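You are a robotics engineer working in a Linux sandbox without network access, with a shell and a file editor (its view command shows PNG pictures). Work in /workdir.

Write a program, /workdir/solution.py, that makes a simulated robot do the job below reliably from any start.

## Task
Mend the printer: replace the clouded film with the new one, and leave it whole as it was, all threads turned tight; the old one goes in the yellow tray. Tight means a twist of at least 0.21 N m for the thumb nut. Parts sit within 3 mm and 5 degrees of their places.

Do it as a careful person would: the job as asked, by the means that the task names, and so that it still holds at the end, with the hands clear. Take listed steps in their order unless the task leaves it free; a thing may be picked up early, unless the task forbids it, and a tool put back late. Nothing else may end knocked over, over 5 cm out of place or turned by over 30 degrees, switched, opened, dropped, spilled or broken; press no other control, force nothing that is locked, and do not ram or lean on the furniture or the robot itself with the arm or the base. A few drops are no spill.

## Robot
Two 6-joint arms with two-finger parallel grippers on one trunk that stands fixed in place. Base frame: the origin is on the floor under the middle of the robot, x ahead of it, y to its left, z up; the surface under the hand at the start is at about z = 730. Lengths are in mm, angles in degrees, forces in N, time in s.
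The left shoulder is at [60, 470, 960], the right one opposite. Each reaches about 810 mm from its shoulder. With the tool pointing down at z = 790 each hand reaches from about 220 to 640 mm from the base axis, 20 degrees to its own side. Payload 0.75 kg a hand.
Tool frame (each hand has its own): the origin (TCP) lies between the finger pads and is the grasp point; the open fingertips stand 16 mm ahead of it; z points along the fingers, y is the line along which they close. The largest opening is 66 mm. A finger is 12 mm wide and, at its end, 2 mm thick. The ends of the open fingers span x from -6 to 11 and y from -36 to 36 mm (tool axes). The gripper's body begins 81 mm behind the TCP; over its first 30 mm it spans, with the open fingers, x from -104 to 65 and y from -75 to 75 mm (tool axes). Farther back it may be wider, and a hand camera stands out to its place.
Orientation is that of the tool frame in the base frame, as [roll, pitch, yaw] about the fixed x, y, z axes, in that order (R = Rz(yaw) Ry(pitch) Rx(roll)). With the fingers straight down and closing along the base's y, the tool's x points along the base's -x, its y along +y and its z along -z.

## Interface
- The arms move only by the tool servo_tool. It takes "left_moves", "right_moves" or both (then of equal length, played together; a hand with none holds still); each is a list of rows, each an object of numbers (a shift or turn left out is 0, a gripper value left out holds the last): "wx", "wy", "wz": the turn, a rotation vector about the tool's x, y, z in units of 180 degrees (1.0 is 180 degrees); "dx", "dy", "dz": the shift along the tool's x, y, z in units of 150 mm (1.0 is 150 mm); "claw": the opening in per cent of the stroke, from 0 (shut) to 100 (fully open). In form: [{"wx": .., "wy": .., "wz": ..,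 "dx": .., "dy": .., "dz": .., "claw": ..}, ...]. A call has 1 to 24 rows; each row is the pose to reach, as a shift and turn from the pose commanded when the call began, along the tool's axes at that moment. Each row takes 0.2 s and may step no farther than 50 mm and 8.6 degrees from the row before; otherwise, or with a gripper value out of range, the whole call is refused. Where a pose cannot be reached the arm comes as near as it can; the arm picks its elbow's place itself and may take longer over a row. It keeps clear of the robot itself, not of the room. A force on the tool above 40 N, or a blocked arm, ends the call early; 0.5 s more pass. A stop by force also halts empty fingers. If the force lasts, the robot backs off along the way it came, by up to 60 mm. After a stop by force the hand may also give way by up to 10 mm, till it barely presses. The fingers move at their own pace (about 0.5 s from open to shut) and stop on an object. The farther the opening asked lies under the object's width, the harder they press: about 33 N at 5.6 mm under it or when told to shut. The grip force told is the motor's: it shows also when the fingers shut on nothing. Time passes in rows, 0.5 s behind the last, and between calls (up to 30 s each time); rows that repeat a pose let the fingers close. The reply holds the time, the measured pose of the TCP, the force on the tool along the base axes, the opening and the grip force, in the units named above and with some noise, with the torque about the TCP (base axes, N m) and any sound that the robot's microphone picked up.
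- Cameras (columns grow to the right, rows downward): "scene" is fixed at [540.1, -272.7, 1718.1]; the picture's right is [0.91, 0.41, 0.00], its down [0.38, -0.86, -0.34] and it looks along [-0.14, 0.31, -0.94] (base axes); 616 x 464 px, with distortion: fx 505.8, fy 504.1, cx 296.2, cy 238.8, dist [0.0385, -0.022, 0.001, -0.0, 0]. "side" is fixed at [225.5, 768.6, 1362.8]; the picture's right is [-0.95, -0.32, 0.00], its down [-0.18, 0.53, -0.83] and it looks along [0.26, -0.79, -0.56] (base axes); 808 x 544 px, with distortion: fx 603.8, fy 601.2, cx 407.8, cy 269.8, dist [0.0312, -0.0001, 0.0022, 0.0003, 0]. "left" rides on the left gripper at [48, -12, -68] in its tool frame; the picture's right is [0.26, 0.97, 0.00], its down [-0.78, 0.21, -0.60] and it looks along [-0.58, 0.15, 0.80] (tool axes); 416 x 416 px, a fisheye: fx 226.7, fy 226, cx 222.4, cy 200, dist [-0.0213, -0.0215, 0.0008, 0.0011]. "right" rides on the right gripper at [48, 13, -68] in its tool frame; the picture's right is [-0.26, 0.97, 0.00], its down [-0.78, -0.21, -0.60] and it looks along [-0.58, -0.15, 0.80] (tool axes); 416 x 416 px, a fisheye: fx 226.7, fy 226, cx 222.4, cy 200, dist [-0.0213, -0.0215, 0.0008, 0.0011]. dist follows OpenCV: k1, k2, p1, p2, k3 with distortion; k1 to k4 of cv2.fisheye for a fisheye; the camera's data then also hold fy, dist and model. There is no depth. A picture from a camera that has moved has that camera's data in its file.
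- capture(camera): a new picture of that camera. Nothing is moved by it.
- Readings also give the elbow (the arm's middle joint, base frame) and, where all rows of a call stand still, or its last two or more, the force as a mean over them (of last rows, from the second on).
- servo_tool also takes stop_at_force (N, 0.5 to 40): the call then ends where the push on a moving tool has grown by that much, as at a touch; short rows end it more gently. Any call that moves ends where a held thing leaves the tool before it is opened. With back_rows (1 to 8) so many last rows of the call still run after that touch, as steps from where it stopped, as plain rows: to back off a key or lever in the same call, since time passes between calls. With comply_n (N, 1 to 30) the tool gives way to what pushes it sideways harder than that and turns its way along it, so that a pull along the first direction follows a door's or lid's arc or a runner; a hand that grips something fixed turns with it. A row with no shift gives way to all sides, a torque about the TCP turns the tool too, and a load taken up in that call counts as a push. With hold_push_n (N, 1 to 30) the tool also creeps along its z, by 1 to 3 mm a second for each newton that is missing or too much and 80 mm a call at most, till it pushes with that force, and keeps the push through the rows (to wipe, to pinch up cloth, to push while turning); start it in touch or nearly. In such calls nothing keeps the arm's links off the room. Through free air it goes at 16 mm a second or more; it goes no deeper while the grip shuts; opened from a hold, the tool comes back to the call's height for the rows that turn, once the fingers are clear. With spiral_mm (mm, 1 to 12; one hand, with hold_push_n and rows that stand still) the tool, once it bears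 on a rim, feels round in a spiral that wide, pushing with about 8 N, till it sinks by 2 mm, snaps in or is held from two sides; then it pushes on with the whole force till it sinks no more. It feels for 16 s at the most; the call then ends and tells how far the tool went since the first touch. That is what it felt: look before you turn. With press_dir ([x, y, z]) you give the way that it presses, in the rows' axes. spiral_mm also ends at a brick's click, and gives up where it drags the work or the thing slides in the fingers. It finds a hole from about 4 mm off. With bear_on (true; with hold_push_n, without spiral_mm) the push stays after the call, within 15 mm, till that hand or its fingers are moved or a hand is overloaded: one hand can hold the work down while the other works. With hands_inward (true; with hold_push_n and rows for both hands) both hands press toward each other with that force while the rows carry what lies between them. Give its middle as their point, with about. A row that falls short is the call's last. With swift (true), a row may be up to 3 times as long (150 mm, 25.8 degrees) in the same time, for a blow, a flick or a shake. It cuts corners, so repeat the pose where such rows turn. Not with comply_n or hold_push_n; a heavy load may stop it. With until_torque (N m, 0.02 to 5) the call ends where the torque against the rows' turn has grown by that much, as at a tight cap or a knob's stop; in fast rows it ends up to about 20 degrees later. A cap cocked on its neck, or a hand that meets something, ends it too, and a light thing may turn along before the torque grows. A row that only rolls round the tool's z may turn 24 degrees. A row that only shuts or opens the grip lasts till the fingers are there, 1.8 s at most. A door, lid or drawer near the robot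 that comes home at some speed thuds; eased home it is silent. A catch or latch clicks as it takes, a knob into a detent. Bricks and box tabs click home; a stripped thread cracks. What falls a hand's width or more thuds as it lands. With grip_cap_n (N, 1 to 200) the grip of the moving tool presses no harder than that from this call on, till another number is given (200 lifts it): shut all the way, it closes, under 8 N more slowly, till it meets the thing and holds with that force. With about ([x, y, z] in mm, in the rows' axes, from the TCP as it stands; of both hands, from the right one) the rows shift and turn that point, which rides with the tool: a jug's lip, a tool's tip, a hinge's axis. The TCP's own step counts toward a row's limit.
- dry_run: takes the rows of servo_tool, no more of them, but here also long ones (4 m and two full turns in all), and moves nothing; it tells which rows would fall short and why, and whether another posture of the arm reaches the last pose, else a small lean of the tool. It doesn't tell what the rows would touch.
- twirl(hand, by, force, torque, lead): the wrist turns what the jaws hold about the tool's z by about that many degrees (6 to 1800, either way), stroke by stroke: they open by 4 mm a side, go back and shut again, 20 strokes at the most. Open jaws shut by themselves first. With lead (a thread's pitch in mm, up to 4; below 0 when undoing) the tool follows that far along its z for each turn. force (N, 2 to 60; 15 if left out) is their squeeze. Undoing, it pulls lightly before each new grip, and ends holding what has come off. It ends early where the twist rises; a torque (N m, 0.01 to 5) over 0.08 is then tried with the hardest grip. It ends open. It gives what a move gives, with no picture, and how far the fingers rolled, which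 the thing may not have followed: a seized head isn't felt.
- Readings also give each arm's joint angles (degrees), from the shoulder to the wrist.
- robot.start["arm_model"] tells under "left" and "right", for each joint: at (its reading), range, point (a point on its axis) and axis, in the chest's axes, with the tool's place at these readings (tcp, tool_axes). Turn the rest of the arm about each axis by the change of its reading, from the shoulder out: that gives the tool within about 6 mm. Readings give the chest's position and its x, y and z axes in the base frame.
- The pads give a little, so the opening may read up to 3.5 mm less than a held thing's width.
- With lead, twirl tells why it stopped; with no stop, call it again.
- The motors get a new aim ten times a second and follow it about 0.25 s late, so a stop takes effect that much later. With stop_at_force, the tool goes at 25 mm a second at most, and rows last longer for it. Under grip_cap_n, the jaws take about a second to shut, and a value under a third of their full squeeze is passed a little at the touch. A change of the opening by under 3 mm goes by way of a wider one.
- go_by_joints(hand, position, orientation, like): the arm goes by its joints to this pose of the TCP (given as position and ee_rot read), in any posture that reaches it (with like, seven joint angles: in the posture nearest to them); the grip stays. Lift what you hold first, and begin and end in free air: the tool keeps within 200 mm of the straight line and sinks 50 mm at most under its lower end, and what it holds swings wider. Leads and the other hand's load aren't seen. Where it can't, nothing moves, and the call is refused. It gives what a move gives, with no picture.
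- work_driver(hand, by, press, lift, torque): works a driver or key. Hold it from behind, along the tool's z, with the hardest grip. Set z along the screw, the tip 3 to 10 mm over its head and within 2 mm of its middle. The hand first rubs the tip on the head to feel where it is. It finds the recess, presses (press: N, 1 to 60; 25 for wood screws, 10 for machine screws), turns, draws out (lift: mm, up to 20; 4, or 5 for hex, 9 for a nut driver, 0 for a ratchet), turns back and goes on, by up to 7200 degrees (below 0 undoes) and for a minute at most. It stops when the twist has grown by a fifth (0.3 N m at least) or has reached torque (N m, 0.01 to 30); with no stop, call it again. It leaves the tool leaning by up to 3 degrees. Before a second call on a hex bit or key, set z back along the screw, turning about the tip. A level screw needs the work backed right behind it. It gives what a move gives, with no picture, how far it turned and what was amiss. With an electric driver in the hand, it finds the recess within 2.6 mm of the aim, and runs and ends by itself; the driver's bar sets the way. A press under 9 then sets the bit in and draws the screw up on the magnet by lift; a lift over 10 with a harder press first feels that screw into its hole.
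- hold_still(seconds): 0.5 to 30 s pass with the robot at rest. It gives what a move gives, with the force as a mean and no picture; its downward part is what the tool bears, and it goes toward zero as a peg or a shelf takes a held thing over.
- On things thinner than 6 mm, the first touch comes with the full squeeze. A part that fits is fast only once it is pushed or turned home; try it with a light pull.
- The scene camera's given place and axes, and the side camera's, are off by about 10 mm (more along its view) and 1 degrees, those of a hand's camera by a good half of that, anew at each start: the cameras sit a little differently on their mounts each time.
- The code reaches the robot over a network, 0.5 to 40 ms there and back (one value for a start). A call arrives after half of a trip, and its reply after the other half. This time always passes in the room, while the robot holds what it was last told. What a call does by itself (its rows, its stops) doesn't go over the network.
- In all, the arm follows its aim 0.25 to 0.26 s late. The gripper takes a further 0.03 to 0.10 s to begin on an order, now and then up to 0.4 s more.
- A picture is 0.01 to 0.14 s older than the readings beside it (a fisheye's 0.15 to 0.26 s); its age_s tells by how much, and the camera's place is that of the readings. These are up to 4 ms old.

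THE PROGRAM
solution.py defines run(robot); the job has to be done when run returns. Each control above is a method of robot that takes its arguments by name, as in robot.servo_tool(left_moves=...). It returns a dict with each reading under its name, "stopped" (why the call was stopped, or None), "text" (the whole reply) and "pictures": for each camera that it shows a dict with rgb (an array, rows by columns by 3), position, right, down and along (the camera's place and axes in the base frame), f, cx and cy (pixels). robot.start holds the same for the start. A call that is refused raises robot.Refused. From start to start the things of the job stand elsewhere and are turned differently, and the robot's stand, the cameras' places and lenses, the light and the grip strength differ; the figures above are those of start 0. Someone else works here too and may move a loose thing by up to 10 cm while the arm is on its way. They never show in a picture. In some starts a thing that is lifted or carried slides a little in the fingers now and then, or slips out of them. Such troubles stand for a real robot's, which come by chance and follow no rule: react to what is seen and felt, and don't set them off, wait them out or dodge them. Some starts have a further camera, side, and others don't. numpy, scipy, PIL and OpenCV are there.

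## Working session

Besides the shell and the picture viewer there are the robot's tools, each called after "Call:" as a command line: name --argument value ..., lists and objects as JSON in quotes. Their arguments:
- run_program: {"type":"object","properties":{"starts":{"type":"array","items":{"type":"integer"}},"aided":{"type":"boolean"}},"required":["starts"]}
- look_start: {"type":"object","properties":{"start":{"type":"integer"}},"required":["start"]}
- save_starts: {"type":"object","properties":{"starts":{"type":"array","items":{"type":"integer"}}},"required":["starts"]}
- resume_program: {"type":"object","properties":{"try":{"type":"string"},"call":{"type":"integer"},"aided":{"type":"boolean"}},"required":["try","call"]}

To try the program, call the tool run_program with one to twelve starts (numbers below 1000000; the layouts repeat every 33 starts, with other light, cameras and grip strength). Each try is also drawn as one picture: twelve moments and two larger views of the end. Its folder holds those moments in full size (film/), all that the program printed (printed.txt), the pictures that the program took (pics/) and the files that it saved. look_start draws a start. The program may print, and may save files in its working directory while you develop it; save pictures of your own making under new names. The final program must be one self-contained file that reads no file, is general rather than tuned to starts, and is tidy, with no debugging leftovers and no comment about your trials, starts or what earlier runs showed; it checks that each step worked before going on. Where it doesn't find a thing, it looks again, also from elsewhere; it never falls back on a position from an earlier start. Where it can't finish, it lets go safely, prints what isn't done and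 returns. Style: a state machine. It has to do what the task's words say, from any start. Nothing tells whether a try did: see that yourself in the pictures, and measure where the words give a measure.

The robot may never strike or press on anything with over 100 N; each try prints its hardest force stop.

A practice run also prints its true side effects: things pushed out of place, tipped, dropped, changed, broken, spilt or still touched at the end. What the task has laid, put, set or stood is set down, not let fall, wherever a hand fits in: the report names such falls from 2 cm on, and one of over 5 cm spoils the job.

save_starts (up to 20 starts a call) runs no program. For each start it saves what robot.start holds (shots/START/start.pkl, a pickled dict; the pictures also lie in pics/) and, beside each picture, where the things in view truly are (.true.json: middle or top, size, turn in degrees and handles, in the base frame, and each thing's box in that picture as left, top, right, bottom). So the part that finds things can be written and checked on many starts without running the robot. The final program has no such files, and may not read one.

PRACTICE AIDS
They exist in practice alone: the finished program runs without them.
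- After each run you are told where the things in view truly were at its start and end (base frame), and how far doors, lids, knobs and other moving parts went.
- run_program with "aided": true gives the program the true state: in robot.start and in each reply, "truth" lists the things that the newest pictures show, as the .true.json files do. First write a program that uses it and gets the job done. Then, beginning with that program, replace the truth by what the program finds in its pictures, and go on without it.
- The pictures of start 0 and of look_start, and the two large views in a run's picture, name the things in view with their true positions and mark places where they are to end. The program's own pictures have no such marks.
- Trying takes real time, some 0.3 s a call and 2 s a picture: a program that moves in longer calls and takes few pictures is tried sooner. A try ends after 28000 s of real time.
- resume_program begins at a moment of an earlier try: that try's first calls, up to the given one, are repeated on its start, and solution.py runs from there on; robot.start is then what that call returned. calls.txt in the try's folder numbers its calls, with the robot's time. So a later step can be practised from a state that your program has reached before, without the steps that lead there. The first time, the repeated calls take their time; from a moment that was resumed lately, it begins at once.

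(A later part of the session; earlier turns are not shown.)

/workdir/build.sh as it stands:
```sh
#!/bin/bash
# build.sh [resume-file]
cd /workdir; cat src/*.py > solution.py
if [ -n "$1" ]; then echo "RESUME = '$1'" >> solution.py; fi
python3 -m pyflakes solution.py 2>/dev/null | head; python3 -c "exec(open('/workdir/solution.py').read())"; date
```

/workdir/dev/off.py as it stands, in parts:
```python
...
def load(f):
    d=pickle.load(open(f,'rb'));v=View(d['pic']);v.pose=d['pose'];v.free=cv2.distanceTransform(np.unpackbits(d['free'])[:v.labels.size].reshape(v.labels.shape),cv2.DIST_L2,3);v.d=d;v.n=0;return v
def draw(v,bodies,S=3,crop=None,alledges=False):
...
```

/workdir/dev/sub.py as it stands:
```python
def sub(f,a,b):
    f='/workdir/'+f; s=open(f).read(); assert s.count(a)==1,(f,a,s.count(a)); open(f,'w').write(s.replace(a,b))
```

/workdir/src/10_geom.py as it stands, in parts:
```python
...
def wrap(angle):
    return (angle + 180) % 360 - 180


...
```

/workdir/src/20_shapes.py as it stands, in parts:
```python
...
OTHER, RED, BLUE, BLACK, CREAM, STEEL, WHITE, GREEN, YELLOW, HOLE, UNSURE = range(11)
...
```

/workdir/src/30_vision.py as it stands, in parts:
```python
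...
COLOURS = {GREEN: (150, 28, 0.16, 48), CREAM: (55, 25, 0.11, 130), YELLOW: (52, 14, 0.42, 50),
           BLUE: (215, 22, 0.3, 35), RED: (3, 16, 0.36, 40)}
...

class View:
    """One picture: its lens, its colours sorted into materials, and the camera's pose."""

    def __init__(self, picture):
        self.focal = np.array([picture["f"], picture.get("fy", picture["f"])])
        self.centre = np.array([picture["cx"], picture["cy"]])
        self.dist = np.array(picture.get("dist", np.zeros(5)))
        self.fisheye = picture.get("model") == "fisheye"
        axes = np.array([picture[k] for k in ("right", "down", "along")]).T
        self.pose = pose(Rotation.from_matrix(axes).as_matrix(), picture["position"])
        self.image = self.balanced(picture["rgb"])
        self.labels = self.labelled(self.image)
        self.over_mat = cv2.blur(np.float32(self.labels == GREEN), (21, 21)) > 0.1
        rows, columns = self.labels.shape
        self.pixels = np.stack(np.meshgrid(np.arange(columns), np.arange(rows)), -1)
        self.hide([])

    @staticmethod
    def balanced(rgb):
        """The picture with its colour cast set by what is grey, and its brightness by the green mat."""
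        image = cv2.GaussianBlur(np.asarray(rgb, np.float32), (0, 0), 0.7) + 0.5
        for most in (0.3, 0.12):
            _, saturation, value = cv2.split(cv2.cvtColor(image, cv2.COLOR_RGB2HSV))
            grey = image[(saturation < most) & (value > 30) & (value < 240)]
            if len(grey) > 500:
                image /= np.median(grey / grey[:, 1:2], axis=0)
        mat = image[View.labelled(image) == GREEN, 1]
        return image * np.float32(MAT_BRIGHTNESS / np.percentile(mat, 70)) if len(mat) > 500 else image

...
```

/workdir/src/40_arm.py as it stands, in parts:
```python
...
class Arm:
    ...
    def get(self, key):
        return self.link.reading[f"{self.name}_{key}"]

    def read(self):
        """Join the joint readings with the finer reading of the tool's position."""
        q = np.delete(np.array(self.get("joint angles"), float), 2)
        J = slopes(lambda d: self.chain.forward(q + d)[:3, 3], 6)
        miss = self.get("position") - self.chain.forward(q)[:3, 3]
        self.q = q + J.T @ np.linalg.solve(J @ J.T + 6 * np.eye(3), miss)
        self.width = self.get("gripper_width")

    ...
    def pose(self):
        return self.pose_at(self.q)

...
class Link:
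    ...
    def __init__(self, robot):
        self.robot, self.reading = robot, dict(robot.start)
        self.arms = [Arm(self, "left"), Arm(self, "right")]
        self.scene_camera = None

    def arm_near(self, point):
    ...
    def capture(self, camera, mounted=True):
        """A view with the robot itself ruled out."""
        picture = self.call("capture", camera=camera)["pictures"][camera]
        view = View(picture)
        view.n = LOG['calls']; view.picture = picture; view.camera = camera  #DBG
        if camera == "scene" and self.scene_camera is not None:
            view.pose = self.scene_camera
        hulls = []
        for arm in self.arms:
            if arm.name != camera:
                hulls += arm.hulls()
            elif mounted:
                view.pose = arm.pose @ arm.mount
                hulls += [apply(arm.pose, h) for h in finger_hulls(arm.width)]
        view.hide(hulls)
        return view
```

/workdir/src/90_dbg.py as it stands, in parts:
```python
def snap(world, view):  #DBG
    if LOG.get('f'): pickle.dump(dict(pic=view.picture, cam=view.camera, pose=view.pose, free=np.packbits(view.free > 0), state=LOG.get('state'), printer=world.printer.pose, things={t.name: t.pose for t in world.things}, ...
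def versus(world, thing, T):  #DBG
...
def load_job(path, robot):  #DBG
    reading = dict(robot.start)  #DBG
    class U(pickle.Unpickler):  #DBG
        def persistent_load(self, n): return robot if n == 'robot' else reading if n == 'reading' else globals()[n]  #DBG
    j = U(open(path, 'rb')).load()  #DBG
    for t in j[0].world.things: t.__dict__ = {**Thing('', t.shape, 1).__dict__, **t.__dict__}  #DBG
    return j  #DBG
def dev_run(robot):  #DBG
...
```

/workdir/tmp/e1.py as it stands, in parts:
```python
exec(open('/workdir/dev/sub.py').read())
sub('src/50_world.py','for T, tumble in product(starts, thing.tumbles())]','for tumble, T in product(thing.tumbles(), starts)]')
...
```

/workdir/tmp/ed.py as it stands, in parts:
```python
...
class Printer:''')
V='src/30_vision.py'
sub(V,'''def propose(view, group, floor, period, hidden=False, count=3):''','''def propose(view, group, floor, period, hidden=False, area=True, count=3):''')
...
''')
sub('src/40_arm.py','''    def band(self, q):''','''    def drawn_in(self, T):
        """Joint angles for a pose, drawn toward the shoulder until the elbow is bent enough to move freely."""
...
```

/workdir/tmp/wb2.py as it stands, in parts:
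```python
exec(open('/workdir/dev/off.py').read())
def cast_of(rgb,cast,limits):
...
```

View /workdir/tmp/m.png

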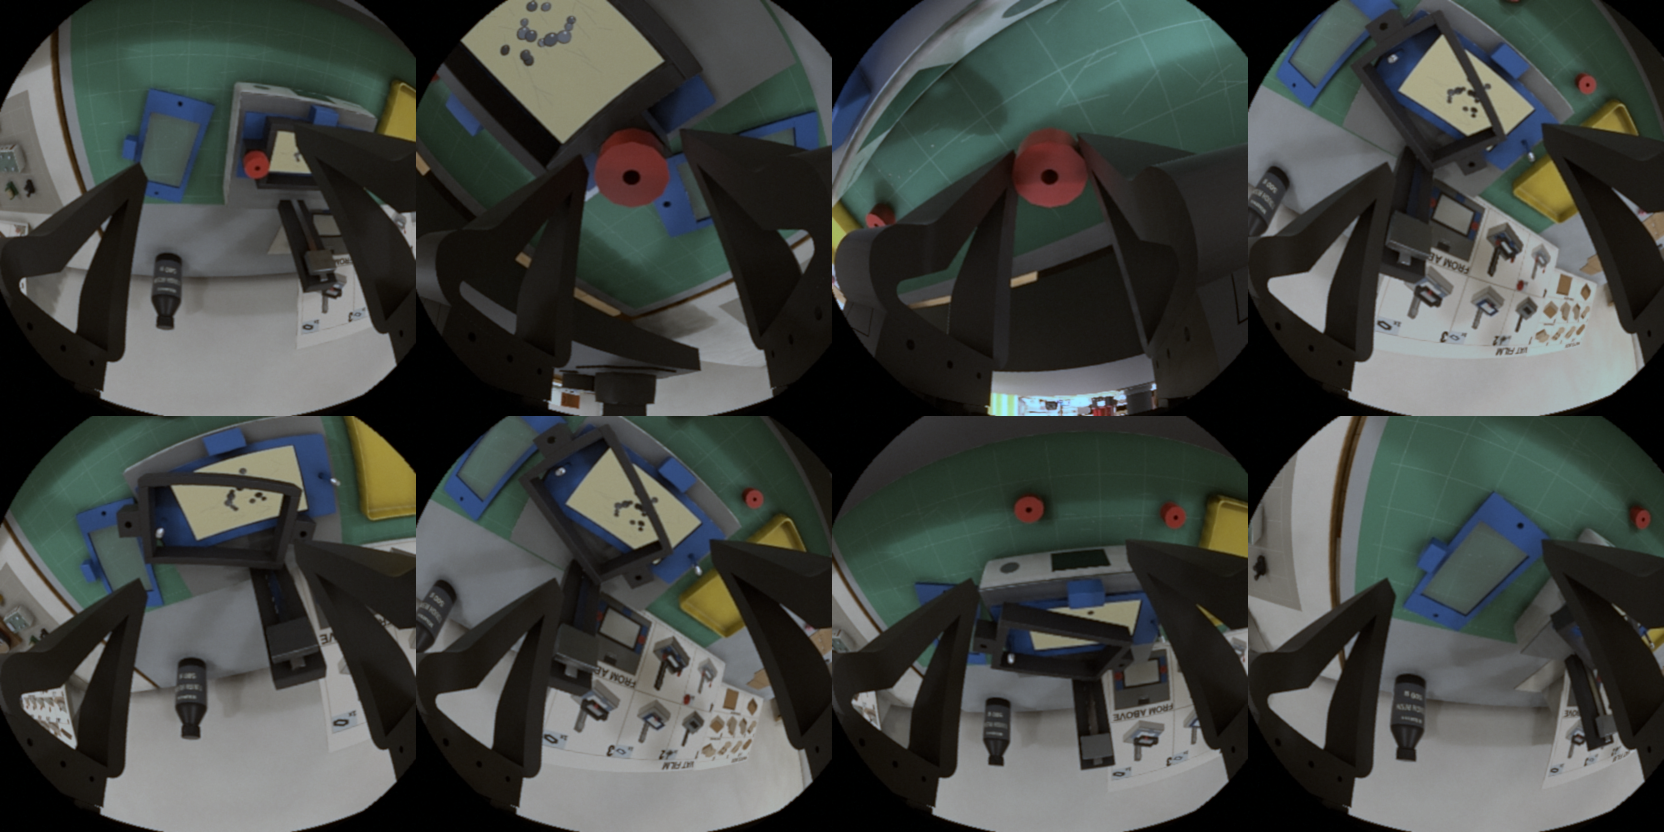

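```bash
cd /workdir && export OMP_NUM_THREADS=1 OPENBLAS_NUM_THREADS=1 && mkdir -p old/s26 && cp src/* old/s26/ && python3 - <<'E'
exec(open('dev/sub.py').read())
sub('src/30_vision.py','''class View:
    """One picture: its lens, its colours sorted into materials, and the camera's pose."""

    def __init__(self, picture):''','''def smoothed(rgb):
    return cv2.GaussianBlur(np.asarray(rgb, np.float32), (0, 0), 0.7) + 0.5


def tint_of(image, guess=None):
    """A picture's colour cast, from what is grey in it; without a guess, most of it has to be grey."""
    tint, unclipped = np.ones(3, np.float32) if guess is None else guess, image.max(2) < 240
    for most in (1.0, 0.3, 0.12)[guess is not None:]:
        _, saturation, value = cv2.split(cv2.cvtColor(image / tint, cv2.COLOR_RGB2HSV))
        grey = image[(saturation < most) & (value > 30) & unclipped]
        if len(grey) > 500:
            tint = np.median(grey / grey[:, 1:2], axis=0)
    return tint


class View:
    """One picture: its lens, its colours sorted into materials, and the camera's pose."""

    def __init__(self, picture, tint):''')
sub('src/30_vision.py','self.image = self.balanced(picture["rgb"])','self.image = self.balanced(smoothed(picture["rgb"]), tint)')
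sub('src/30_vision.py','''    def balanced(rgb):
        """The picture with its colour cast set by what is grey, and its brightness by the green mat."""
        image = cv2.GaussianBlur(np.asarray(rgb, np.float32), (0, 0), 0.7) + 0.5
        for most in (0.3, 0.12):
            _, saturation, value = cv2.split(cv2.cvtColor(image, cv2.COLOR_RGB2HSV))
            grey = image[(saturation < most) & (value > 30) & (value < 240)]
            if len(grey) > 500:
                image /= np.median(grey / grey[:, 1:2], axis=0)
''','''    def balanced(image, tint):
        """The picture without its colour cast, and with its brightness set by the green mat."""
        image = image / tint_of(image, tint)
''')
sub('src/40_arm.py','''        self.scene_camera = None
''','''        self.tints = {camera: tint_of(smoothed(picture["rgb"])) for camera, picture in robot.start["pictures"].items()}
        self.scene_camera = None
''')
sub('src/40_arm.py','view = View(picture)','view = View(picture, self.tints.get(camera))')
sub('src/90_dbg.py',"dict(pic=view.picture,","dict(tint=world.link.tints.get(view.camera), pic=view.picture,")
sub('src/90_dbg.py',"    return j  #DBG","    j[0].link.__dict__.setdefault('tints', {c: np.ones(3, np.float32) for c in ('left', 'right', 'scene')})  #DBG\n    return j  #DBG")
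sub('dev/off.py',"View(d['pic'])","View(d['pic'],d.get('tint',np.ones(3,np.float32)))")
E
grep -n "View(" dev/*.py | head -20
cat > tmp/wb3.py <<'E'
exec(open('/workdir/dev/off.py').read())
import os
S=sorted(int(s) for s in os.listdir('/workdir/shots'))
R=[];K=[]
for s in S:
    P=pickle.load(open(f'/workdir/shots/{s}/start.pkl','rb'))['pictures']
    for c in ('scene','left','right'):
        t=tint_of(smoothed(P[c]['rgb']));v=View(P[c],t)
        hsv=cv2.cvtColor(v.image,cv2.COLOR_RGB2HSV)
        r=[t[0],t[2]]
        for m in (GREEN,RED,BLUE,YELLOW,CREAM):
            k=cv2.erode(np.uint8(v.labels==m),np.ones((3,3)))>0
            r+=list(np.median(np.c_[wrap(hsv[k][:,0]-COLOURS[m][0]),hsv[k][:,1:]],0)) if k.sum()>25 else [np.nan]*3
        g=np.float32(P[c]['rgb'][...,1]);k=cv2.erode(np.uint8(v.labels==GREEN),np.ones((5,5)))>0
        r.append(np.median(np.abs(g-cv2.blur(g,(3,3)))[k])/np.median(g[k])*100)
        gs=cv2.GaussianBlur(g,(0,0),2);e=np.hypot(cv2.Sobel(gs,-1,1,0),cv2.Sobel(gs,-1,0,1));k=e>np.percentile(e,98)
        r.append(np.percentile(np.hypot(cv2.Sobel(g,-1,1,0),cv2.Sobel(g,-1,0,1))[k]/e[k],80))
        R.append(r);K.append((s,c))
R=np.array(R)
names=['tR','tB']+[f'{m}.{a}' for m in 'green red blue yellow cream'.split() for a in 'hsv']+['noise','sharp']
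for i,n in enumerate(names):
    print(n,np.nanpercentile(R[:,i],[0,2,50,98,100]),K[np.nanargmin(R[:,i])],K[np.nanargmax(R[:,i])],np.isnan(R[:,i]).sum())
E
python3 tmp/wb3.py
```

```text
dev/off.py:4:    d=pickle.load(open(f,'rb'));v=View(d['pic'],d.get('tint',np.ones(3,np.float32)));v.pose=d['pose'];v.free=cv2.distanceTransform(np.unpackbits(d['free'])[:v.labels.size].reshape(v.labels.shape),cv2.DIST_L2,3);v.d=d;v.n=0;return v
dev/studs.py:10:    v=View(d['pic']);v.pose=d['pose'];y=STUD_Y if 'left' in d['state'] else -STUD_Y
tR [0.9  0.94 1.01 1.09 1.5 ] (544, 'left') (201, 'right') 0
tB [0.74 0.87 0.94 1.02 1.05] (201, 'right') (555, 'scene') 0
green.h [-3.38 -1.67  5.61  9.07  9.49] (30, 'scene') (506, 'right') 0
green.s [0.29 0.3  0.32 0.33 0.34] (201, 'right') (26, 'right') 0
green.v [101.73 104.87 121.63 129.95 131.28] (15, 'scene') (13, 'right') 0
red.h [-1.12 -0.3   0.45  1.23  1.3 ] (555, 'left') (6, 'scene') 0
red.s [0.58 0.6  0.64 0.66 0.67] (7, 'scene') (23, 'right') 0
red.v [103.73 118.17 153.22 181.44 194.45] (554, 'left') (5, 'scene') 0
blue.h [2.13 2.42 3.54 4.32 4.75] (31, 'scene') (201, 'right') 0
blue.s [0.5  0.53 0.58 0.61 0.62] (522, 'scene') (548, 'left') 0
blue.v [ 98.57 109.48 144.62 170.23 173.44] (558, 'left') (2, 'right') 0
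yellow.h [-11.16  -7.31  -3.41  -1.98   0.47] (508, 'right') (549, 'right') 0
yellow.s [0.53 0.56 0.61 0.68 0.77] (525, 'scene') (13, 'right') 0
yellow.v [ 89.41 122.26 187.26 213.77 220.68] (549, 'right') (525, 'scene') 0
cream.h [-23.   -22.08 -19.18  -1.22   8.48] (519, 'right') (15, 'left') 0
cream.s [0.15 0.17 0.23 0.42 0.43] (15, 'left') (514, 'scene') 0
cream.v [136.59 143.77 193.59 224.17 231.57] (519, 'right') (31, 'scene') 0
noise [0.32 0.38 0.79 1.5  1.72] (509, 'right') (17, 'right') 0
sharp [1.81 1.89 2.47 2.93 3.04] (16, 'left') (548, 'scene') 0
```

```bash
cd /workdir && ./build.sh && tail -3 solution.py
```

```text
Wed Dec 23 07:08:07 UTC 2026
    job.planner.__dict__.setdefault('failed', []); job.troubles.clear()  #DBG
    job.run(getattr(job, state))  #DBG
    return True  #DBG
```

Call:
run_program --starts '[600,601,602,603,604,605,606,607,608,609,610,611]'

```text
start 600: the program ran to its end; ended at 646 s after 418 calls; force stops 0; side effects: none; picture: runs/029_start600/film.png
truly, at the start (base frame, mm): new film middle [306.0, -325.0, 740.0], turned -51.0 degrees; vat frame middle [383.0, -125.0, 809.0], turned -90.0 degrees; thumb nut middle [383.0, -39.0, 832.0], turned -90.0 degrees; thumb nut middle [383.0, -211.0, 832.0], turned -90.0 degrees; clouded film middle [373.0, -125.0, 800.0], turned -90.0 degrees; yellow tray top [355.0, 125.0, 734.0], turned -90.0 degrees; yellow tray middle [355.0, 125.0, 742.0], turned -90.0 degrees; small printer middle [405.0, -125.0, 837.0], turned -90.0 degrees; vat film leaflet middle [631.0, 163.0, 863.0], turned -88.0 degrees
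truly, at the end (base frame, mm): new film middle [372.0, -126.0, 800.0], turned -90.0 degrees; vat frame middle [382.0, -126.0, 809.0], turned -90.0 degrees; thumb nut middle [381.0, -40.0, 832.0], turned 53.0 degrees; thumb nut middle [383.0, -212.0, 832.0], turned 5.0 degrees; clouded film middle [357.0, 121.0, 744.0], turned -180.0 degrees; yellow tray top [355.0, 125.0, 734.0], turned -90.0 degrees; brown parts box right back ear middle [417.0, 516.0, 731.0], turned to 0.0 degrees (shut 90.0, open 0.0); magnet tin middle [405.0, 410.0, 738.0], turned -98.0 degrees; brown parts box right side middle [333.0, 516.0, 731.0], turned to 0.0 degrees (shut 90.0, open 0.0); brown parts box right lid wing middle [499.0, 527.0, 731.0], turned to 0.0 degrees (shut 90.0, open 0.0); printed van middle [285.0, 415.0, 739.0], turned 10.0 degrees; brown parts box back wall middle [418.0, 620.0, 731.0], turned to -0.0 degrees (shut 90.0, open 0.0); brown parts box middle [333.0, 620.0, 731.0], turned -90.0 degrees; brown parts box right front ear middle [247.0, 516.0, 731.0], turned to -0.0 degrees (shut 90.0, open 0.0); brown parts box lid middle [497.0, 620.0, 731.0], turned to -0.0 degrees (shut 90.0, open 0.0); brown parts box front wall middle [249.0, 620.0, 731.0], turned to -0.0 degrees (shut 90.0, open 0.0)
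truly, parts that move: brown parts box right back ear turns from 90 (shut) to 0 (open) degrees: 0 at the start, 0 to 0 on the way, 0 at the end; brown parts box right side turns from 90 (shut) to 0 (open) degrees: 0 at the start, 0 to 0 on the way, 0 at the end; brown parts box right lid wing turns from 90 (shut) to 0 (open) degrees: 0 at the start, 0 to 0 on the way, 0 at the end; brown parts box back wall turns from 90 (shut) to 0 (open) degrees: -0 at the start, -0 to -0 on the way, -0 at the end; brown parts box right front ear turns from 90 (shut) to 0 (open) degrees: -0 at the start, -0 to -0 on the way, -0 at the end; brown parts box lid turns from 90 (shut) to 0 (open) degrees: -0 at the start, -0 to -0 on the way, -0 at the end; brown parts box front wall turns from 90 (shut) to 0 (open) degrees: -0 at the start, -0 to -0 on the way, -0 at the end
The new film is in, both thumb nuts are tight, and the clouded film lies in the tray.

start 601: the program ran to its end; ended at 855 s after 539 calls; force stops 0; side effects: none; picture: runs/029_start601/film.png
truly, at the start (base frame, mm): new film middle [383.0, -190.0, 740.0], turned -9.0 degrees; vat frame middle [433.0, 75.0, 809.0], turned -90.0 degrees; thumb nut middle [433.0, 161.0, 832.0], turned -90.0 degrees; thumb nut middle [433.0, -11.0, 832.0], turned -90.0 degrees; clouded film middle [423.0, 75.0, 800.0], turned -90.0 degrees; yellow tray top [405.0, 325.0, 734.0], turned -90.0 degrees; small printer middle [455.0, 75.0, 837.0], turned -90.0 degrees; yellow tray middle [405.0, 325.0, 742.0], turned -90.0 degrees; vat film leaflet middle [735.0, 232.0, 863.0], turned -94.0 degrees
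truly, at the end (base frame, mm): new film middle [423.0, 74.0, 800.0], turned -90.0 degrees; vat frame middle [433.0, 74.0, 809.0], turned -90.0 degrees; thumb nut middle [433.0, 160.0, 832.0], turned -130.0 degrees; thumb nut middle [432.0, -12.0, 832.0], turned 32.0 degrees; clouded film middle [413.0, 328.0, 744.0], turned 0.0 degrees; yellow tray top [405.0, 325.0, 734.0], turned -90.0 degrees; deckhouse middle [460.0, -498.0, 747.0], turned -95.0 degrees; magnet tin middle [455.0, 610.0, 738.0], turned -98.0 degrees; printed van middle [335.0, 615.0, 739.0], turned 10.0 degrees; towing winch middle [550.0, -535.0, 744.0], turned -80.0 degrees; towing bollard middle [545.0, -455.0, 743.0], turned -98.0 degrees; yellow tray middle [405.0, 325.0, 742.0], turned -90.0 degrees; brown parts box right side middle [383.0, 716.0, 731.0], turned to 0.0 degrees (shut 90.0, open 0.0); brown parts box right back ear middle [467.0, 716.0, 731.0], turned to 0.0 degrees (shut 90.0, open 0.0); brown parts box right front ear middle [296.0, 716.0, 731.0], turned to -0.0 degrees (shut 90.0, open 0.0); brown parts box right lid wing middle [549.0, 727.0, 731.0], turned to 0.0 degrees (shut 90.0, open 0.0)
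truly, parts that move: brown parts box right side turns from 90 (shut) to 0 (open) degrees: 0 at the start, 0 to 0 on the way, 0 at the end; brown parts box right back ear turns from 90 (shut) to 0 (open) degrees: 0 at the start, 0 to 0 on the way, 0 at the end; brown parts box right front ear turns from 90 (shut) to 0 (open) degrees: -0 at the start, -0 to -0 on the way, -0 at the end; brown parts box right lid wing turns from 90 (shut) to 0 (open) degrees: 0 at the start, 0 to 0 on the way, 0 at the end
The new film is in, both thumb nuts are tight, and the clouded film lies in the tray.

start 602: the program ran to its end; ended at 710 s after 473 calls; force stops 0; side effects: none; picture: runs/029_start602/film.png
truly, at the start (base frame, mm): new film middle [387.0, -224.0, 740.0], turned 73.0 degrees; vat frame middle [433.0, 25.0, 809.0], turned -90.0 degrees; thumb nut middle [433.0, 111.0, 832.0], turned -90.0 degrees; thumb nut middle [433.0, -61.0, 832.0], turned -90.0 degrees; clouded film middle [423.0, 25.0, 800.0], turned -90.0 degrees; yellow tray top [405.0, 275.0, 734.0], turned -90.0 degrees; small printer middle [455.0, 25.0, 837.0], turned -90.0 degrees; yellow tray middle [405.0, 275.0, 742.0], turned -90.0 degrees
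truly, at the end (base frame, mm): new film middle [423.0, 25.0, 800.0], turned -90.0 degrees; vat frame middle [434.0, 26.0, 809.0], turned -90.0 degrees; thumb nut middle [433.0, 111.0, 832.0], turned 131.0 degrees; thumb nut middle [433.0, -61.0, 832.0], turned -167.0 degrees; clouded film middle [408.0, 277.0, 744.0], turned 0.0 degrees; yellow tray top [405.0, 275.0, 734.0], turned -90.0 degrees; deckhouse middle [460.0, -548.0, 747.0], turned -95.0 degrees; ballast block middle [380.0, -575.0, 739.0], turned -82.0 degrees; magnet tin middle [455.0, 560.0, 738.0], turned -98.0 degrees; printed van middle [335.0, 565.0, 739.0], turned 10.0 degrees; towing bollard middle [545.0, -505.0, 743.0], turned -98.0 degrees; towing winch middle [550.0, -585.0, 744.0], turned -80.0 degrees; brown parts box right side middle [383.0, 666.0, 731.0], turned to 0.0 degrees (shut 90.0, open 0.0); brown parts box right back ear middle [467.0, 666.0, 731.0], turned to 0.0 degrees (shut 90.0, open 0.0); brown parts box right front ear middle [297.0, 666.0, 731.0], turned to -0.0 degrees (shut 90.0, open 0.0); yellow tray middle [405.0, 275.0, 742.0], turned -90.0 degrees
truly, parts that move: brown parts box right side turns from 90 (shut) to 0 (open) degrees: 0 at the start, 0 to 0 on the way, 0 at the end; brown parts box right back ear turns from 90 (shut) to 0 (open) degrees: 0 at the start, 0 to 0 on the way, 0 at the end; brown parts box right front ear turns from 90 (shut) to 0 (open) degrees: -0 at the start, -0 to -0 on the way, -0 at the end; brown parts box right lid wing turns from 90 (shut) to 0 (open) degrees: 0 at the start, 0 to 0 on the way, 0 at the end
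pick: the frame sticks on the studs
pick: the frame sticks on the studs
The new film is in, both thumb nuts are tight, and the clouded film lies in the tray.

start 603: the program ran to its end; ended at 697 s after 454 calls; force stops 0; side effects: none; picture: runs/029_start603/film.png
truly, at the start (base frame, mm): new film middle [473.0, -336.0, 740.0], turned -20.0 degrees; vat frame middle [383.0, -75.0, 809.0], turned -90.0 degrees; thumb nut middle [383.0, 11.0, 832.0], turned -90.0 degrees; thumb nut middle [383.0, -161.0, 832.0], turned -90.0 degrees; clouded film middle [373.0, -75.0, 800.0], turned -90.0 degrees; yellow tray top [355.0, 175.0, 734.0], turned -90.0 degrees; small printer middle [405.0, -75.0, 837.0], turned -90.0 degrees; yellow tray middle [355.0, 175.0, 742.0], turned -90.0 degrees; vat film leaflet middle [666.0, 99.0, 863.0], turned -106.0 degrees; sealed resin bottle middle [740.0, -300.0, 822.0], turned -98.0 degrees
truly, at the end (base frame, mm): new film middle [374.0, -74.0, 800.0], turned -90.0 degrees; vat frame middle [385.0, -74.0, 809.0], turned -90.0 degrees; thumb nut middle [384.0, 11.0, 832.0], turned 10.0 degrees; thumb nut middle [383.0, -161.0, 832.0], turned 11.0 degrees; clouded film middle [358.0, 172.0, 744.0], turned -180.0 degrees; yellow tray top [355.0, 175.0, 734.0], turned -90.0 degrees; magnet tin middle [405.0, 460.0, 738.0], turned -98.0 degrees; brown parts box right back ear middle [417.0, 566.0, 731.0], turned to 0.0 degrees (shut 90.0, open 0.0); printed van middle [285.0, 465.0, 739.0], turned 10.0 degrees; brown parts box right side middle [333.0, 566.0, 731.0], turned to 0.0 degrees (shut 90.0, open 0.0); deckhouse middle [410.0, -648.0, 747.0], turned -95.0 degrees; towing bollard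 middle [495.0, -605.0, 743.0], turned -98.0 degrees; brown parts box right lid wing middle [499.0, 577.0, 731.0], turned to 0.0 degrees (shut 90.0, open 0.0); brown parts box right front ear middle [246.0, 566.0, 731.0], turned to -0.0 degrees (shut 90.0, open 0.0); brown parts box back wall middle [417.0, 670.0, 731.0], turned to -0.0 degrees (shut 90.0, open 0.0); ballast block middle [330.0, -675.0, 739.0], turned -82.0 degrees
truly, parts that move: brown parts box right back ear turns from 90 (shut) to 0 (open) degrees: 0 at the start, 0 to 0 on the way, 0 at the end; brown parts box right side turns from 90 (shut) to 0 (open) degrees: 0 at the start, 0 to 0 on the way, 0 at the end; brown parts box right lid wing turns from 90 (shut) to 0 (open) degrees: 0 at the start, 0 to 0 on the way, 0 at the end; brown parts box right front ear turns from 90 (shut) to 0 (open) degrees: -0 at the start, -0 to -0 on the way, -0 at the end; brown parts box back wall turns from 90 (shut) to 0 (open) degrees: -0 at the start, -0 to -0 on the way, -0 at the end; brown parts box lid turns from 90 (shut) to 0 (open) degrees: -0 at the start, -0 to -0 on the way, -0 at the end
The new film is in, both thumb nuts are tight, and the clouded film lies in the tray.

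start 604: the program ran to its end; ended at 922 s after 626 calls; force stops 0; side effects: none; picture: runs/029_start604/film.png
truly, at the start (base frame, mm): new film middle [412.0, -337.0, 740.0], turned 29.0 degrees; vat frame middle [483.0, -75.0, 809.0], turned -90.0 degrees; thumb nut middle [483.0, 11.0, 832.0], turned -90.0 degrees; thumb nut middle [483.0, -161.0, 832.0], turned -90.0 degrees; clouded film middle [473.0, -75.0, 800.0], turned -90.0 degrees; yellow tray top [455.0, 175.0, 734.0], turned -90.0 degrees; yellow tray middle [455.0, 175.0, 742.0], turned -90.0 degrees; small printer middle [505.0, -75.0, 837.0], turned -90.0 degrees
truly, at the end (base frame, mm): new film middle [473.0, -73.0, 800.0], turned -90.0 degrees; vat frame middle [482.0, -74.0, 809.0], turned -90.0 degrees; thumb nut middle [483.0, 12.0, 832.0], turned -79.0 degrees; thumb nut middle [483.0, -160.0, 832.0], turned 65.0 degrees; clouded film middle [462.0, 176.0, 744.0], turned 0.0 degrees; yellow tray top [455.0, 175.0, 734.0], turned -90.0 degrees; printed van middle [385.0, 465.0, 739.0], turned 10.0 degrees; brown parts box right front ear middle [347.0, 566.0, 731.0], turned to -0.0 degrees (shut 90.0, open 0.0); brown parts box right side middle [433.0, 566.0, 731.0], turned to 0.0 degrees (shut 90.0, open 0.0); magnet tin middle [505.0, 460.0, 738.0], turned -98.0 degrees; brown parts box right back ear middle [517.0, 566.0, 731.0], turned to 0.0 degrees (shut 90.0, open 0.0); deckhouse middle [510.0, -648.0, 747.0], turned -95.0 degrees; ballast block middle [430.0, -675.0, 739.0], turned -82.0 degrees; brown parts box front wall middle [349.0, 670.0, 731.0], turned to -0.0 degrees (shut 90.0, open 0.0); brown parts box middle [433.0, 670.0,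 731.0], turned -90.0 degrees; brown parts box wall top middle [323.0, 670.0, 731.0], turned to -0.0 degrees (shut 90.0, open 0.0)
truly, parts that move: brown parts box right side turns from 90 (shut) to 0 (open) degrees: 0 at the start, 0 to 0 on the way, 0 at the end; brown parts box right front ear turns from 90 (shut) to 0 (open) degrees: -0 at the start, -0 to -0 on the way, -0 at the end; brown parts box right back ear turns from 90 (shut) to 0 (open) degrees: 0 at the start, 0 to 0 on the way, 0 at the end; brown parts box front wall turns from 90 (shut) to 0 (open) degrees: -0 at the start, -0 to -0 on the way, -0 at the end; brown parts box wall top turns from 90 (shut) to 0 (open) degrees: -0 at the start, -0 to -0 on the way, -0 at the end; brown parts box inner wall turns from 90 (shut) to 0 (open) degrees: 0 at the start, 0 to 0 on the way, 0 at the end
The new film is in, both thumb nuts are tight, and the clouded film lies in the tray.

start 605: the program ran to its end; ended at 672 s after 447 calls; force stops 0; side effects: none; picture: runs/029_start605/film.png
truly, at the start (base frame, mm): new film middle [373.0, -285.0, 740.0], turned 30.0 degrees; vat frame middle [433.0, 25.0, 809.0], turned -90.0 degrees; thumb nut middle [433.0, 111.0, 832.0], turned -90.0 degrees; thumb nut middle [433.0, -61.0, 832.0], turned -90.0 degrees; clouded film middle [423.0, 25.0, 800.0], turned -90.0 degrees; yellow tray top [405.0, 275.0, 734.0], turned -90.0 degrees; yellow tray middle [405.0, 275.0, 742.0], turned -90.0 degrees; small printer middle [455.0, 25.0, 837.0], turned -90.0 degrees
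truly, at the end (base frame, mm): new film middle [423.0, 25.0, 800.0], turned -90.0 degrees; vat frame middle [434.0, 26.0, 809.0], turned 90.0 degrees; thumb nut middle [433.0, 111.0, 832.0], turned 96.0 degrees; thumb nut middle [433.0, -61.0, 832.0], turned 70.0 degrees; clouded film middle [413.0, 276.0, 744.0], turned -1.0 degrees; yellow tray top [405.0, 275.0, 734.0], turned -90.0 degrees; deckhouse middle [460.0, -548.0, 747.0], turned -95.0 degrees; ballast block middle [380.0, -575.0, 739.0], turned -82.0 degrees; magnet tin middle [455.0, 560.0, 738.0], turned -98.0 degrees; printed van middle [335.0, 565.0, 739.0], turned 10.0 degrees; towing bollard middle [545.0, -505.0, 743.0], turned -98.0 degrees; towing winch middle [550.0, -585.0, 744.0], turned -80.0 degrees; brown parts box right side middle [383.0, 666.0, 731.0], turned to 0.0 degrees (shut 90.0, open 0.0); brown parts box right back ear middle [467.0, 666.0, 731.0], turned to 0.0 degrees (shut 90.0, open 0.0); brown parts box right front ear middle [297.0, 666.0, 731.0], turned to -0.0 degrees (shut 90.0, open 0.0); yellow tray middle [405.0, 275.0, 742.0], turned -90.0 degrees
truly, parts that move: brown parts box right side turns from 90 (shut) to 0 (open) degrees: 0 at the start, 0 to 0 on the way, 0 at the end; brown parts box right back ear turns from 90 (shut) to 0 (open) degrees: 0 at the start, 0 to 0 on the way, 0 at the end; brown parts box right front ear turns from 90 (shut) to 0 (open) degrees: -0 at the start, -0 to -0 on the way, -0 at the end; brown parts box right lid wing turns from 90 (shut) to 0 (open) degrees: 0 at the start, 0 to 0 on the way, 0 at the end; brown parts box back wall turns from 90 (shut) to 0 (open) degrees: -0 at the start, -0 to -0 on the way, -0 at the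 end
pick: the frame has moved
The new film is in, both thumb nuts are tight, and the clouded film lies in the tray.

start 606: the program ran to its end; ended at 635 s after 436 calls; force stops 0; side effects: none; picture: runs/029_start606/film.png
truly, at the start (base frame, mm): new film middle [515.0, -232.0, 740.0], turned -87.0 degrees; vat frame middle [433.0, -25.0, 809.0], turned -90.0 degrees; thumb nut middle [433.0, 61.0, 832.0], turned -90.0 degrees; thumb nut middle [433.0, -111.0, 832.0], turned -90.0 degrees; clouded film middle [423.0, -25.0, 800.0], turned -90.0 degrees; yellow tray top [405.0, 225.0, 734.0], turned -90.0 degrees; ballast block middle [380.0, -625.0, 739.0], turned -82.0 degrees; deckhouse middle [460.0, -598.0, 747.0], turned -95.0 degrees; yellow tray middle [405.0, 225.0, 742.0], turned -90.0 degrees; small printer middle [455.0, -25.0, 837.0], turned -90.0 degrees; towing winch middle [550.0, -635.0, 744.0], turned -80.0 degrees; towing bollard middle [545.0, -555.0, 743.0], turned -98.0 degrees; vat film leaflet middle [697.0, 191.0, 863.0], turned -95.0 degrees
truly, at the end (base frame, mm): new film middle [423.0, -24.0, 800.0], turned -90.0 degrees; vat frame middle [433.0, -24.0, 809.0], turned -90.0 degrees; thumb nut middle [433.0, 61.0, 832.0], turned -141.0 degrees; thumb nut middle [433.0, -111.0, 832.0], turned 38.0 degrees; clouded film middle [410.0, 227.0, 744.0], turned 0.0 degrees; yellow tray top [405.0, 225.0, 734.0], turned -90.0 degrees; magnet tin middle [455.0, 510.0, 738.0], turned -98.0 degrees; printed van middle [335.0, 515.0, 739.0], turned 10.0 degrees; deckhouse middle [460.0, -598.0, 747.0], turned -95.0 degrees; ballast block middle [380.0, -625.0, 739.0], turned -82.0 degrees; brown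 parts box right side middle [383.0, 616.0, 731.0], turned to 0.0 degrees (shut 90.0, open 0.0); towing bollard middle [545.0, -555.0, 743.0], turned -98.0 degrees; brown parts box right back ear middle [467.0, 616.0, 731.0], turned to 0.0 degrees (shut 90.0, open 0.0); brown parts box right front ear middle [297.0, 616.0, 731.0], turned to -0.0 degrees (shut 90.0, open 0.0); towing winch middle [550.0, -635.0, 744.0], turned -80.0 degrees; brown parts box right lid wing middle [549.0, 627.0, 731.0], turned to 0.0 degrees (shut 90.0, open 0.0)
truly, parts that move: brown parts box right side turns from 90 (shut) to 0 (open) degrees: 0 at the start, 0 to 0 on the way, 0 at the end; brown parts box right back ear turns from 90 (shut) to 0 (open) degrees: 0 at the start, 0 to 0 on the way, 0 at the end; brown parts box right front ear turns from 90 (shut) to 0 (open) degrees: -0 at the start, -0 to -0 on the way, -0 at the end; brown parts box right lid wing turns from 90 (shut) to 0 (open) degrees: 0 at the start, 0 to 0 on the way, 0 at the end; brown parts box back wall turns from 90 (shut) to 0 (open) degrees: -0 at the start, -0 to -0 on the way, -0 at the end
The new film is in, both thumb nuts are tight, and the clouded film lies in the tray.

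start 607: the program ran to its end; ended at 642 s after 411 calls; force stops 0; side effects: none; picture: runs/029_start607/film.png
truly, at the start (base frame, mm): new film middle [533.0, -339.0, 740.0], turned 79.0 degrees; vat frame middle [433.0, -125.0, 809.0], turned -90.0 degrees; thumb nut middle [433.0, -39.0, 832.0], turned -90.0 degrees; thumb nut middle [433.0, -211.0, 832.0], turned -90.0 degrees; clouded film middle [423.0, -125.0, 800.0], turned -90.0 degrees; yellow tray top [405.0, 125.0, 734.0], turned -90.0 degrees; small printer middle [455.0, -125.0, 837.0], turned -90.0 degrees; yellow tray middle [405.0, 125.0, 742.0], turned -90.0 degrees
truly, at the end (base frame, mm): new film middle [423.0, -125.0, 800.0], turned -90.0 degrees; vat frame middle [433.0, -124.0, 809.0], turned -90.0 degrees; thumb nut middle [433.0, -39.0, 832.0], turned 74.0 degrees; thumb nut middle [433.0, -211.0, 832.0], turned -146.0 degrees; clouded film middle [405.0, 127.0, 744.0], turned 0.0 degrees; yellow tray top [405.0, 125.0, 734.0], turned -90.0 degrees; brown parts box right side middle [383.0, 516.0, 731.0], turned to 0.0 degrees (shut 90.0, open 0.0); brown parts box right back ear middle [467.0, 516.0, 731.0], turned to 0.0 degrees (shut 90.0, open 0.0); magnet tin middle [455.0, 410.0, 738.0], turned -98.0 degrees; printed van middle [335.0, 415.0, 739.0], turned 10.0 degrees; brown parts box right front ear middle [297.0, 516.0, 731.0], turned to -0.0 degrees (shut 90.0, open 0.0); brown parts box middle [383.0, 620.0, 731.0], turned -90.0 degrees; brown parts box back wall middle [468.0, 620.0, 731.0], turned to -0.0 degrees (shut 90.0, open 0.0); brown parts box right lid wing middle [549.0, 527.0, 731.0], turned to 0.0 degrees (shut 90.0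, open 0.0); brown parts box front wall middle [299.0, 620.0, 731.0], turned to -0.0 degrees (shut 90.0, open 0.0); deckhouse middle [460.0, -698.0, 747.0], turned -95.0 degrees
truly, parts that move: brown parts box right side turns from 90 (shut) to 0 (open) degrees: 0 at the start, 0 to 0 on the way, 0 at the end; brown parts box right back ear turns from 90 (shut) to 0 (open) degrees: 0 at the start, 0 to 0 on the way, 0 at the end; brown parts box right front ear turns from 90 (shut) to 0 (open) degrees: -0 at the start, -0 to -0 on the way, -0 at the end; brown parts box back wall turns from 90 (shut) to 0 (open) degrees: -0 at the start, -0 to -0 on the way, -0 at the end; brown parts box right lid wing turns from 90 (shut) to 0 (open) degrees: 0 at the start, 0 to 0 on the way, 0 at the end; brown parts box front wall turns from 90 (shut) to 0 (open) degrees: -0 at the start, -0 to -0 on the way, -0 at the end; brown parts box lid turns from 90 (shut) to 0 (open) degrees: -0 at the start, -0 to -0 on the way, -0 at the end
The new film is in, both thumb nuts are tight, and the clouded film lies in the tray.

start 608: the program ran to its end; ended at 626 s after 414 calls; force stops 0; side effects: none; picture: runs/029_start608/film.png
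truly, at the start (base frame, mm): new film middle [426.0, -343.0, 740.0], turned -93.0 degrees; vat frame middle [433.0, -25.0, 809.0], turned -90.0 degrees; thumb nut middle [433.0, 61.0, 832.0], turned -90.0 degrees; thumb nut middle [433.0, -111.0, 832.0], turned -90.0 degrees; clouded film middle [423.0, -25.0, 800.0], turned -90.0 degrees; yellow tray top [405.0, 225.0, 734.0], turned -90.0 degrees; small printer middle [455.0, -25.0, 837.0], turned -90.0 degrees; yellow tray middle [405.0, 225.0, 742.0], turned -90.0 degrees
truly, at the end (base frame, mm): new film middle [423.0, -24.0, 800.0], turned -90.0 degrees; vat frame middle [433.0, -24.0, 809.0], turned -90.0 degrees; thumb nut middle [433.0, 61.0, 832.0], turned 130.0 degrees; thumb nut middle [433.0, -111.0, 832.0], turned 42.0 degrees; clouded film middle [411.0, 226.0, 744.0], turned 0.0 degrees; yellow tray top [405.0, 225.0, 734.0], turned -90.0 degrees; printed van middle [335.0, 515.0, 739.0], turned 10.0 degrees; magnet tin middle [455.0, 510.0, 738.0], turned -98.0 degrees; deckhouse middle [460.0, -598.0, 747.0], turned -95.0 degrees; ballast block middle [380.0, -625.0, 739.0], turned -82.0 degrees; brown parts box right side middle [383.0, 616.0, 731.0], turned to 0.0 degrees (shut 90.0, open 0.0); towing bollard middle [545.0, -555.0, 743.0], turned -98.0 degrees; brown parts box right back ear middle [467.0, 616.0, 731.0], turned to 0.0 degrees (shut 90.0, open 0.0); brown parts box right front ear middle [296.0, 616.0, 731.0], turned to -0.0 degrees (shut 90.0, open 0.0); towing winch middle [550.0, -635.0, 744.0], turned -80.0 degrees; brown parts box right lid wing middle [549.0, 627.0, 731.0], turned to 0.0 degrees (shut 90.0, open 0.0)
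truly, parts that move: brown parts box right side turns from 90 (shut) to 0 (open) degrees: 0 at the start, 0 to 0 on the way, 0 at the end; brown parts box right back ear turns from 90 (shut) to 0 (open) degrees: 0 at the start, 0 to 0 on the way, 0 at the end; brown parts box right front ear turns from 90 (shut) to 0 (open) degrees: -0 at the start, -0 to -0 on the way, -0 at the end; brown parts box right lid wing turns from 90 (shut) to 0 (open) degrees: 0 at the start, 0 to 0 on the way, 0 at the end; brown parts box back wall turns from 90 (shut) to 0 (open) degrees: -0 at the start, -0 to -0 on the way, -0 at the end; brown parts box front wall turns from 90 (shut) to 0 (open) degrees: -0 at the start, -0 to -0 on the way, -0 at the end
The new film is in, both thumb nuts are tight, and the clouded film lies in the tray.

start 609: the program ran to its end; ended at 646 s after 414 calls; force stops 0; side effects: none; picture: runs/029_start609/film.png
truly, at the start (base frame, mm): new film middle [309.0, -314.0, 740.0], turned 130.0 degrees; vat frame middle [383.0, -25.0, 809.0], turned -90.0 degrees; thumb nut middle [383.0, 61.0, 832.0], turned -90.0 degrees; thumb nut middle [383.0, -111.0, 832.0], turned -90.0 degrees; clouded film middle [373.0, -25.0, 800.0], turned -90.0 degrees; yellow tray top [355.0, 225.0, 734.0], turned -90.0 degrees; small printer middle [405.0, -25.0, 837.0], turned -90.0 degrees; yellow tray middle [355.0, 225.0, 742.0], turned -90.0 degrees; vat film leaflet middle [658.0, 213.0, 863.0], turned -100.0 degrees; sealed resin bottle middle [740.0, -250.0, 822.0], turned -98.0 degrees
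truly, at the end (base frame, mm): new film middle [373.0, -24.0, 800.0], turned -90.0 degrees; vat frame middle [382.0, -24.0, 809.0], turned -90.0 degrees; thumb nut middle [383.0, 61.0, 832.0], turned 12.0 degrees; thumb nut middle [382.0, -111.0, 832.0], turned 10.0 degrees; clouded film middle [358.0, 226.0, 744.0], turned 0.0 degrees; yellow tray top [355.0, 225.0, 734.0], turned -90.0 degrees; magnet tin middle [405.0, 510.0, 738.0], turned -98.0 degrees; deckhouse middle [410.0, -598.0, 747.0], turned -95.0 degrees; towing bollard middle [495.0, -555.0, 743.0], turned -98.0 degrees; printed van middle [285.0, 515.0, 739.0], turned 10.0 degrees; brown parts box right back ear middle [417.0, 616.0, 731.0], turned to 0.0 degrees (shut 90.0, open 0.0); brown parts box right side middle [333.0, 616.0, 731.0], turned to 0.0 degrees (shut 90.0, open 0.0); ballast block middle [330.0, -625.0, 739.0], turned -82.0 degrees; towing winch middle [500.0, -635.0, 744.0], turned -80.0 degrees; brown parts box right lid wing middle [499.0, 627.0, 731.0], turned to 0.0 degrees (shut 90.0, open 0.0); brown parts box right front ear middle [246.0, 616.0, 731.0], turned to -0.0 degrees (shut 90.0, open 0.0)
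truly, parts that move: brown parts box right back ear turns from 90 (shut) to 0 (open) degrees: 0 at the start, 0 to 0 on the way, 0 at the end; brown parts box right side turns from 90 (shut) to 0 (open) degrees: 0 at the start, 0 to 0 on the way, 0 at the end; brown parts box right lid wing turns from 90 (shut) to 0 (open) degrees: 0 at the start, 0 to 0 on the way, 0 at the end; brown parts box right front ear turns from 90 (shut) to 0 (open) degrees: -0 at the start, -0 to -0 on the way, -0 at the end; brown parts box back wall turns from 90 (shut) to 0 (open) degrees: -0 at the start, -0 to -0 on the way, -0 at the end; brown parts box lid turns from 90 (shut) to 0 (open) degrees: -0 at the start, -0 to -0 on the way, -0 at the end
pick: the right thumb nut has moved
The new film is in, both thumb nuts are tight, and the clouded film lies in the tray.

start 610: the program ran to its end; ended at 865 s after 550 calls; force stops 0; side effects: none; picture: runs/029_start610/film.png
truly, at the start (base frame, mm): new film middle [388.0, -398.0, 740.0], turned 74.0 degrees; vat frame middle [433.0, -75.0, 809.0], turned -90.0 degrees; thumb nut middle [433.0, 11.0, 832.0], turned -90.0 degrees; thumb nut middle [433.0, -161.0, 832.0], turned -90.0 degrees; clouded film middle [423.0, -75.0, 800.0], turned -90.0 degrees; yellow tray top [405.0, 175.0, 734.0], turned -90.0 degrees; small printer middle [455.0, -75.0, 837.0], turned -90.0 degrees; yellow tray middle [405.0, 175.0, 742.0], turned -90.0 degrees; vat film leaflet middle [693.0, 226.0, 863.0], turned -96.0 degrees
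truly, at the end (base frame, mm): new film middle [423.0, -73.0, 800.0], turned -90.0 degrees; vat frame middle [433.0, -73.0, 809.0], turned -90.0 degrees; thumb nut middle [431.0, 12.0, 832.0], turned 4.0 degrees; thumb nut middle [432.0, -160.0, 832.0], turned 127.0 degrees; clouded film middle [410.0, 171.0, 744.0], turned -180.0 degrees; yellow tray top [405.0, 175.0, 734.0], turned -90.0 degrees; printed van middle [335.0, 465.0, 739.0], turned 10.0 degrees; magnet tin middle [455.0, 460.0, 738.0], turned -98.0 degrees; brown parts box right side middle [383.0, 566.0, 731.0], turned to 0.0 degrees (shut 90.0, open 0.0); brown parts box right back ear middle [467.0, 566.0, 731.0], turned to 0.0 degrees (shut 90.0, open 0.0); brown parts box right front ear middle [297.0, 566.0, 731.0], turned to -0.0 degrees (shut 90.0, open 0.0); deckhouse middle [460.0, -648.0, 747.0], turned -95.0 degrees; ballast block middle [380.0, -675.0, 739.0], turned -82.0 degrees; towing bollard middle [545.0, -605.0, 743.0], turned -98.0 degrees; brown parts box middle [383.0, 670.0, 731.0], turned -90.0 degrees; brown parts box right lid wing middle [549.0, 577.0, 731.0], turned to 0.0 degrees (shut 90.0, open 0.0)
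truly, parts that move: brown parts box right side turns from 90 (shut) to 0 (open) degrees: 0 at the start, 0 to 0 on the way, 0 at the end; brown parts box right back ear turns from 90 (shut) to 0 (open) degrees: 0 at the start, 0 to 0 on the way, 0 at the end; brown parts box right front ear turns from 90 (shut) to 0 (open) degrees: -0 at the start, -0 to -0 on the way, -0 at the end; brown parts box right lid wing turns from 90 (shut) to 0 (open) degrees: 0 at the start, 0 to 0 on the way, 0 at the end; brown parts box back wall turns from 90 (shut) to 0 (open) degrees: -0 at the start, -0 to -0 on the way, -0 at the end; brown parts box front wall turns from 90 (shut) to 0 (open) degrees: -0 at the start, -0 to -0 on the way, -0 at the end
The new film is in, both thumb nuts are tight, and the clouded film lies in the tray.

start 611: the program ran to its end; ended at 673 s after 438 calls; force stops 0; side effects: none; picture: runs/029_start611/film.png
truly, at the start (base frame, mm): new film middle [357.0, -146.0, 740.0], turned -4.0 degrees; vat frame middle [383.0, 25.0, 809.0], turned -90.0 degrees; thumb nut middle [383.0, 111.0, 832.0], turned -90.0 degrees; thumb nut middle [383.0, -61.0, 832.0], turned -90.0 degrees; clouded film middle [373.0, 25.0, 800.0], turned -90.0 degrees; yellow tray top [355.0, 275.0, 734.0], turned -90.0 degrees; small printer middle [405.0, 25.0, 837.0], turned -90.0 degrees; yellow tray middle [355.0, 275.0, 742.0], turned -90.0 degrees; vat film leaflet middle [664.0, 214.0, 863.0], turned -97.0 degrees
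truly, at the end (base frame, mm): new film middle [372.0, 24.0, 800.0], turned -90.0 degrees; vat frame middle [382.0, 25.0, 809.0], turned -89.0 degrees; thumb nut middle [382.0, 110.0, 832.0], turned 38.0 degrees; thumb nut middle [383.0, -62.0, 832.0], turned -130.0 degrees; clouded film middle [359.0, 276.0, 744.0], turned 0.0 degrees; yellow tray top [355.0, 275.0, 734.0], turned -90.0 degrees; deckhouse middle [410.0, -548.0, 747.0], turned -95.0 degrees; magnet tin middle [405.0, 560.0, 738.0], turned -98.0 degrees; ballast block middle [330.0, -575.0, 739.0], turned -82.0 degrees; towing bollard middle [495.0, -505.0, 743.0], turned -98.0 degrees; towing winch middle [500.0, -585.0, 744.0], turned -80.0 degrees; brown parts box right back ear middle [417.0, 666.0, 731.0], turned to 0.0 degrees (shut 90.0, open 0.0); brown parts box right side middle [333.0, 666.0, 731.0], turned to 0.0 degrees (shut 90.0, open 0.0); brown parts box right lid wing middle [499.0, 677.0, 731.0], turned to 0.0 degrees (shut 90.0, open 0.0); yellow tray middle [355.0, 275.0, 742.0], turned -90.0 degrees; brown parts box back wall middle [418.0, 770.0, 731.0], turned to -0.0 degrees (shut 90.0, open 0.0)
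truly, parts that move: brown parts box right back ear turns from 90 (shut) to 0 (open) degrees: 0 at the start, 0 to 0 on the way, 0 at the end; brown parts box right side turns from 90 (shut) to 0 (open) degrees: 0 at the start, 0 to 0 on the way, 0 at the end; brown parts box right lid wing turns from 90 (shut) to 0 (open) degrees: 0 at the start, 0 to 0 on the way, 0 at the end; brown parts box right front ear turns from 90 (shut) to 0 (open) degrees: -0 at the start, -0 to -0 on the way, -0 at the end; brown parts box back wall turns from 90 (shut) to 0 (open) degrees: -0 at the start, -0 to -0 on the way, -0 at the end
pick: the frame sticks on the studs
The new film is in, both thumb nuts are tight, and the clouded film lies in the tray.
```

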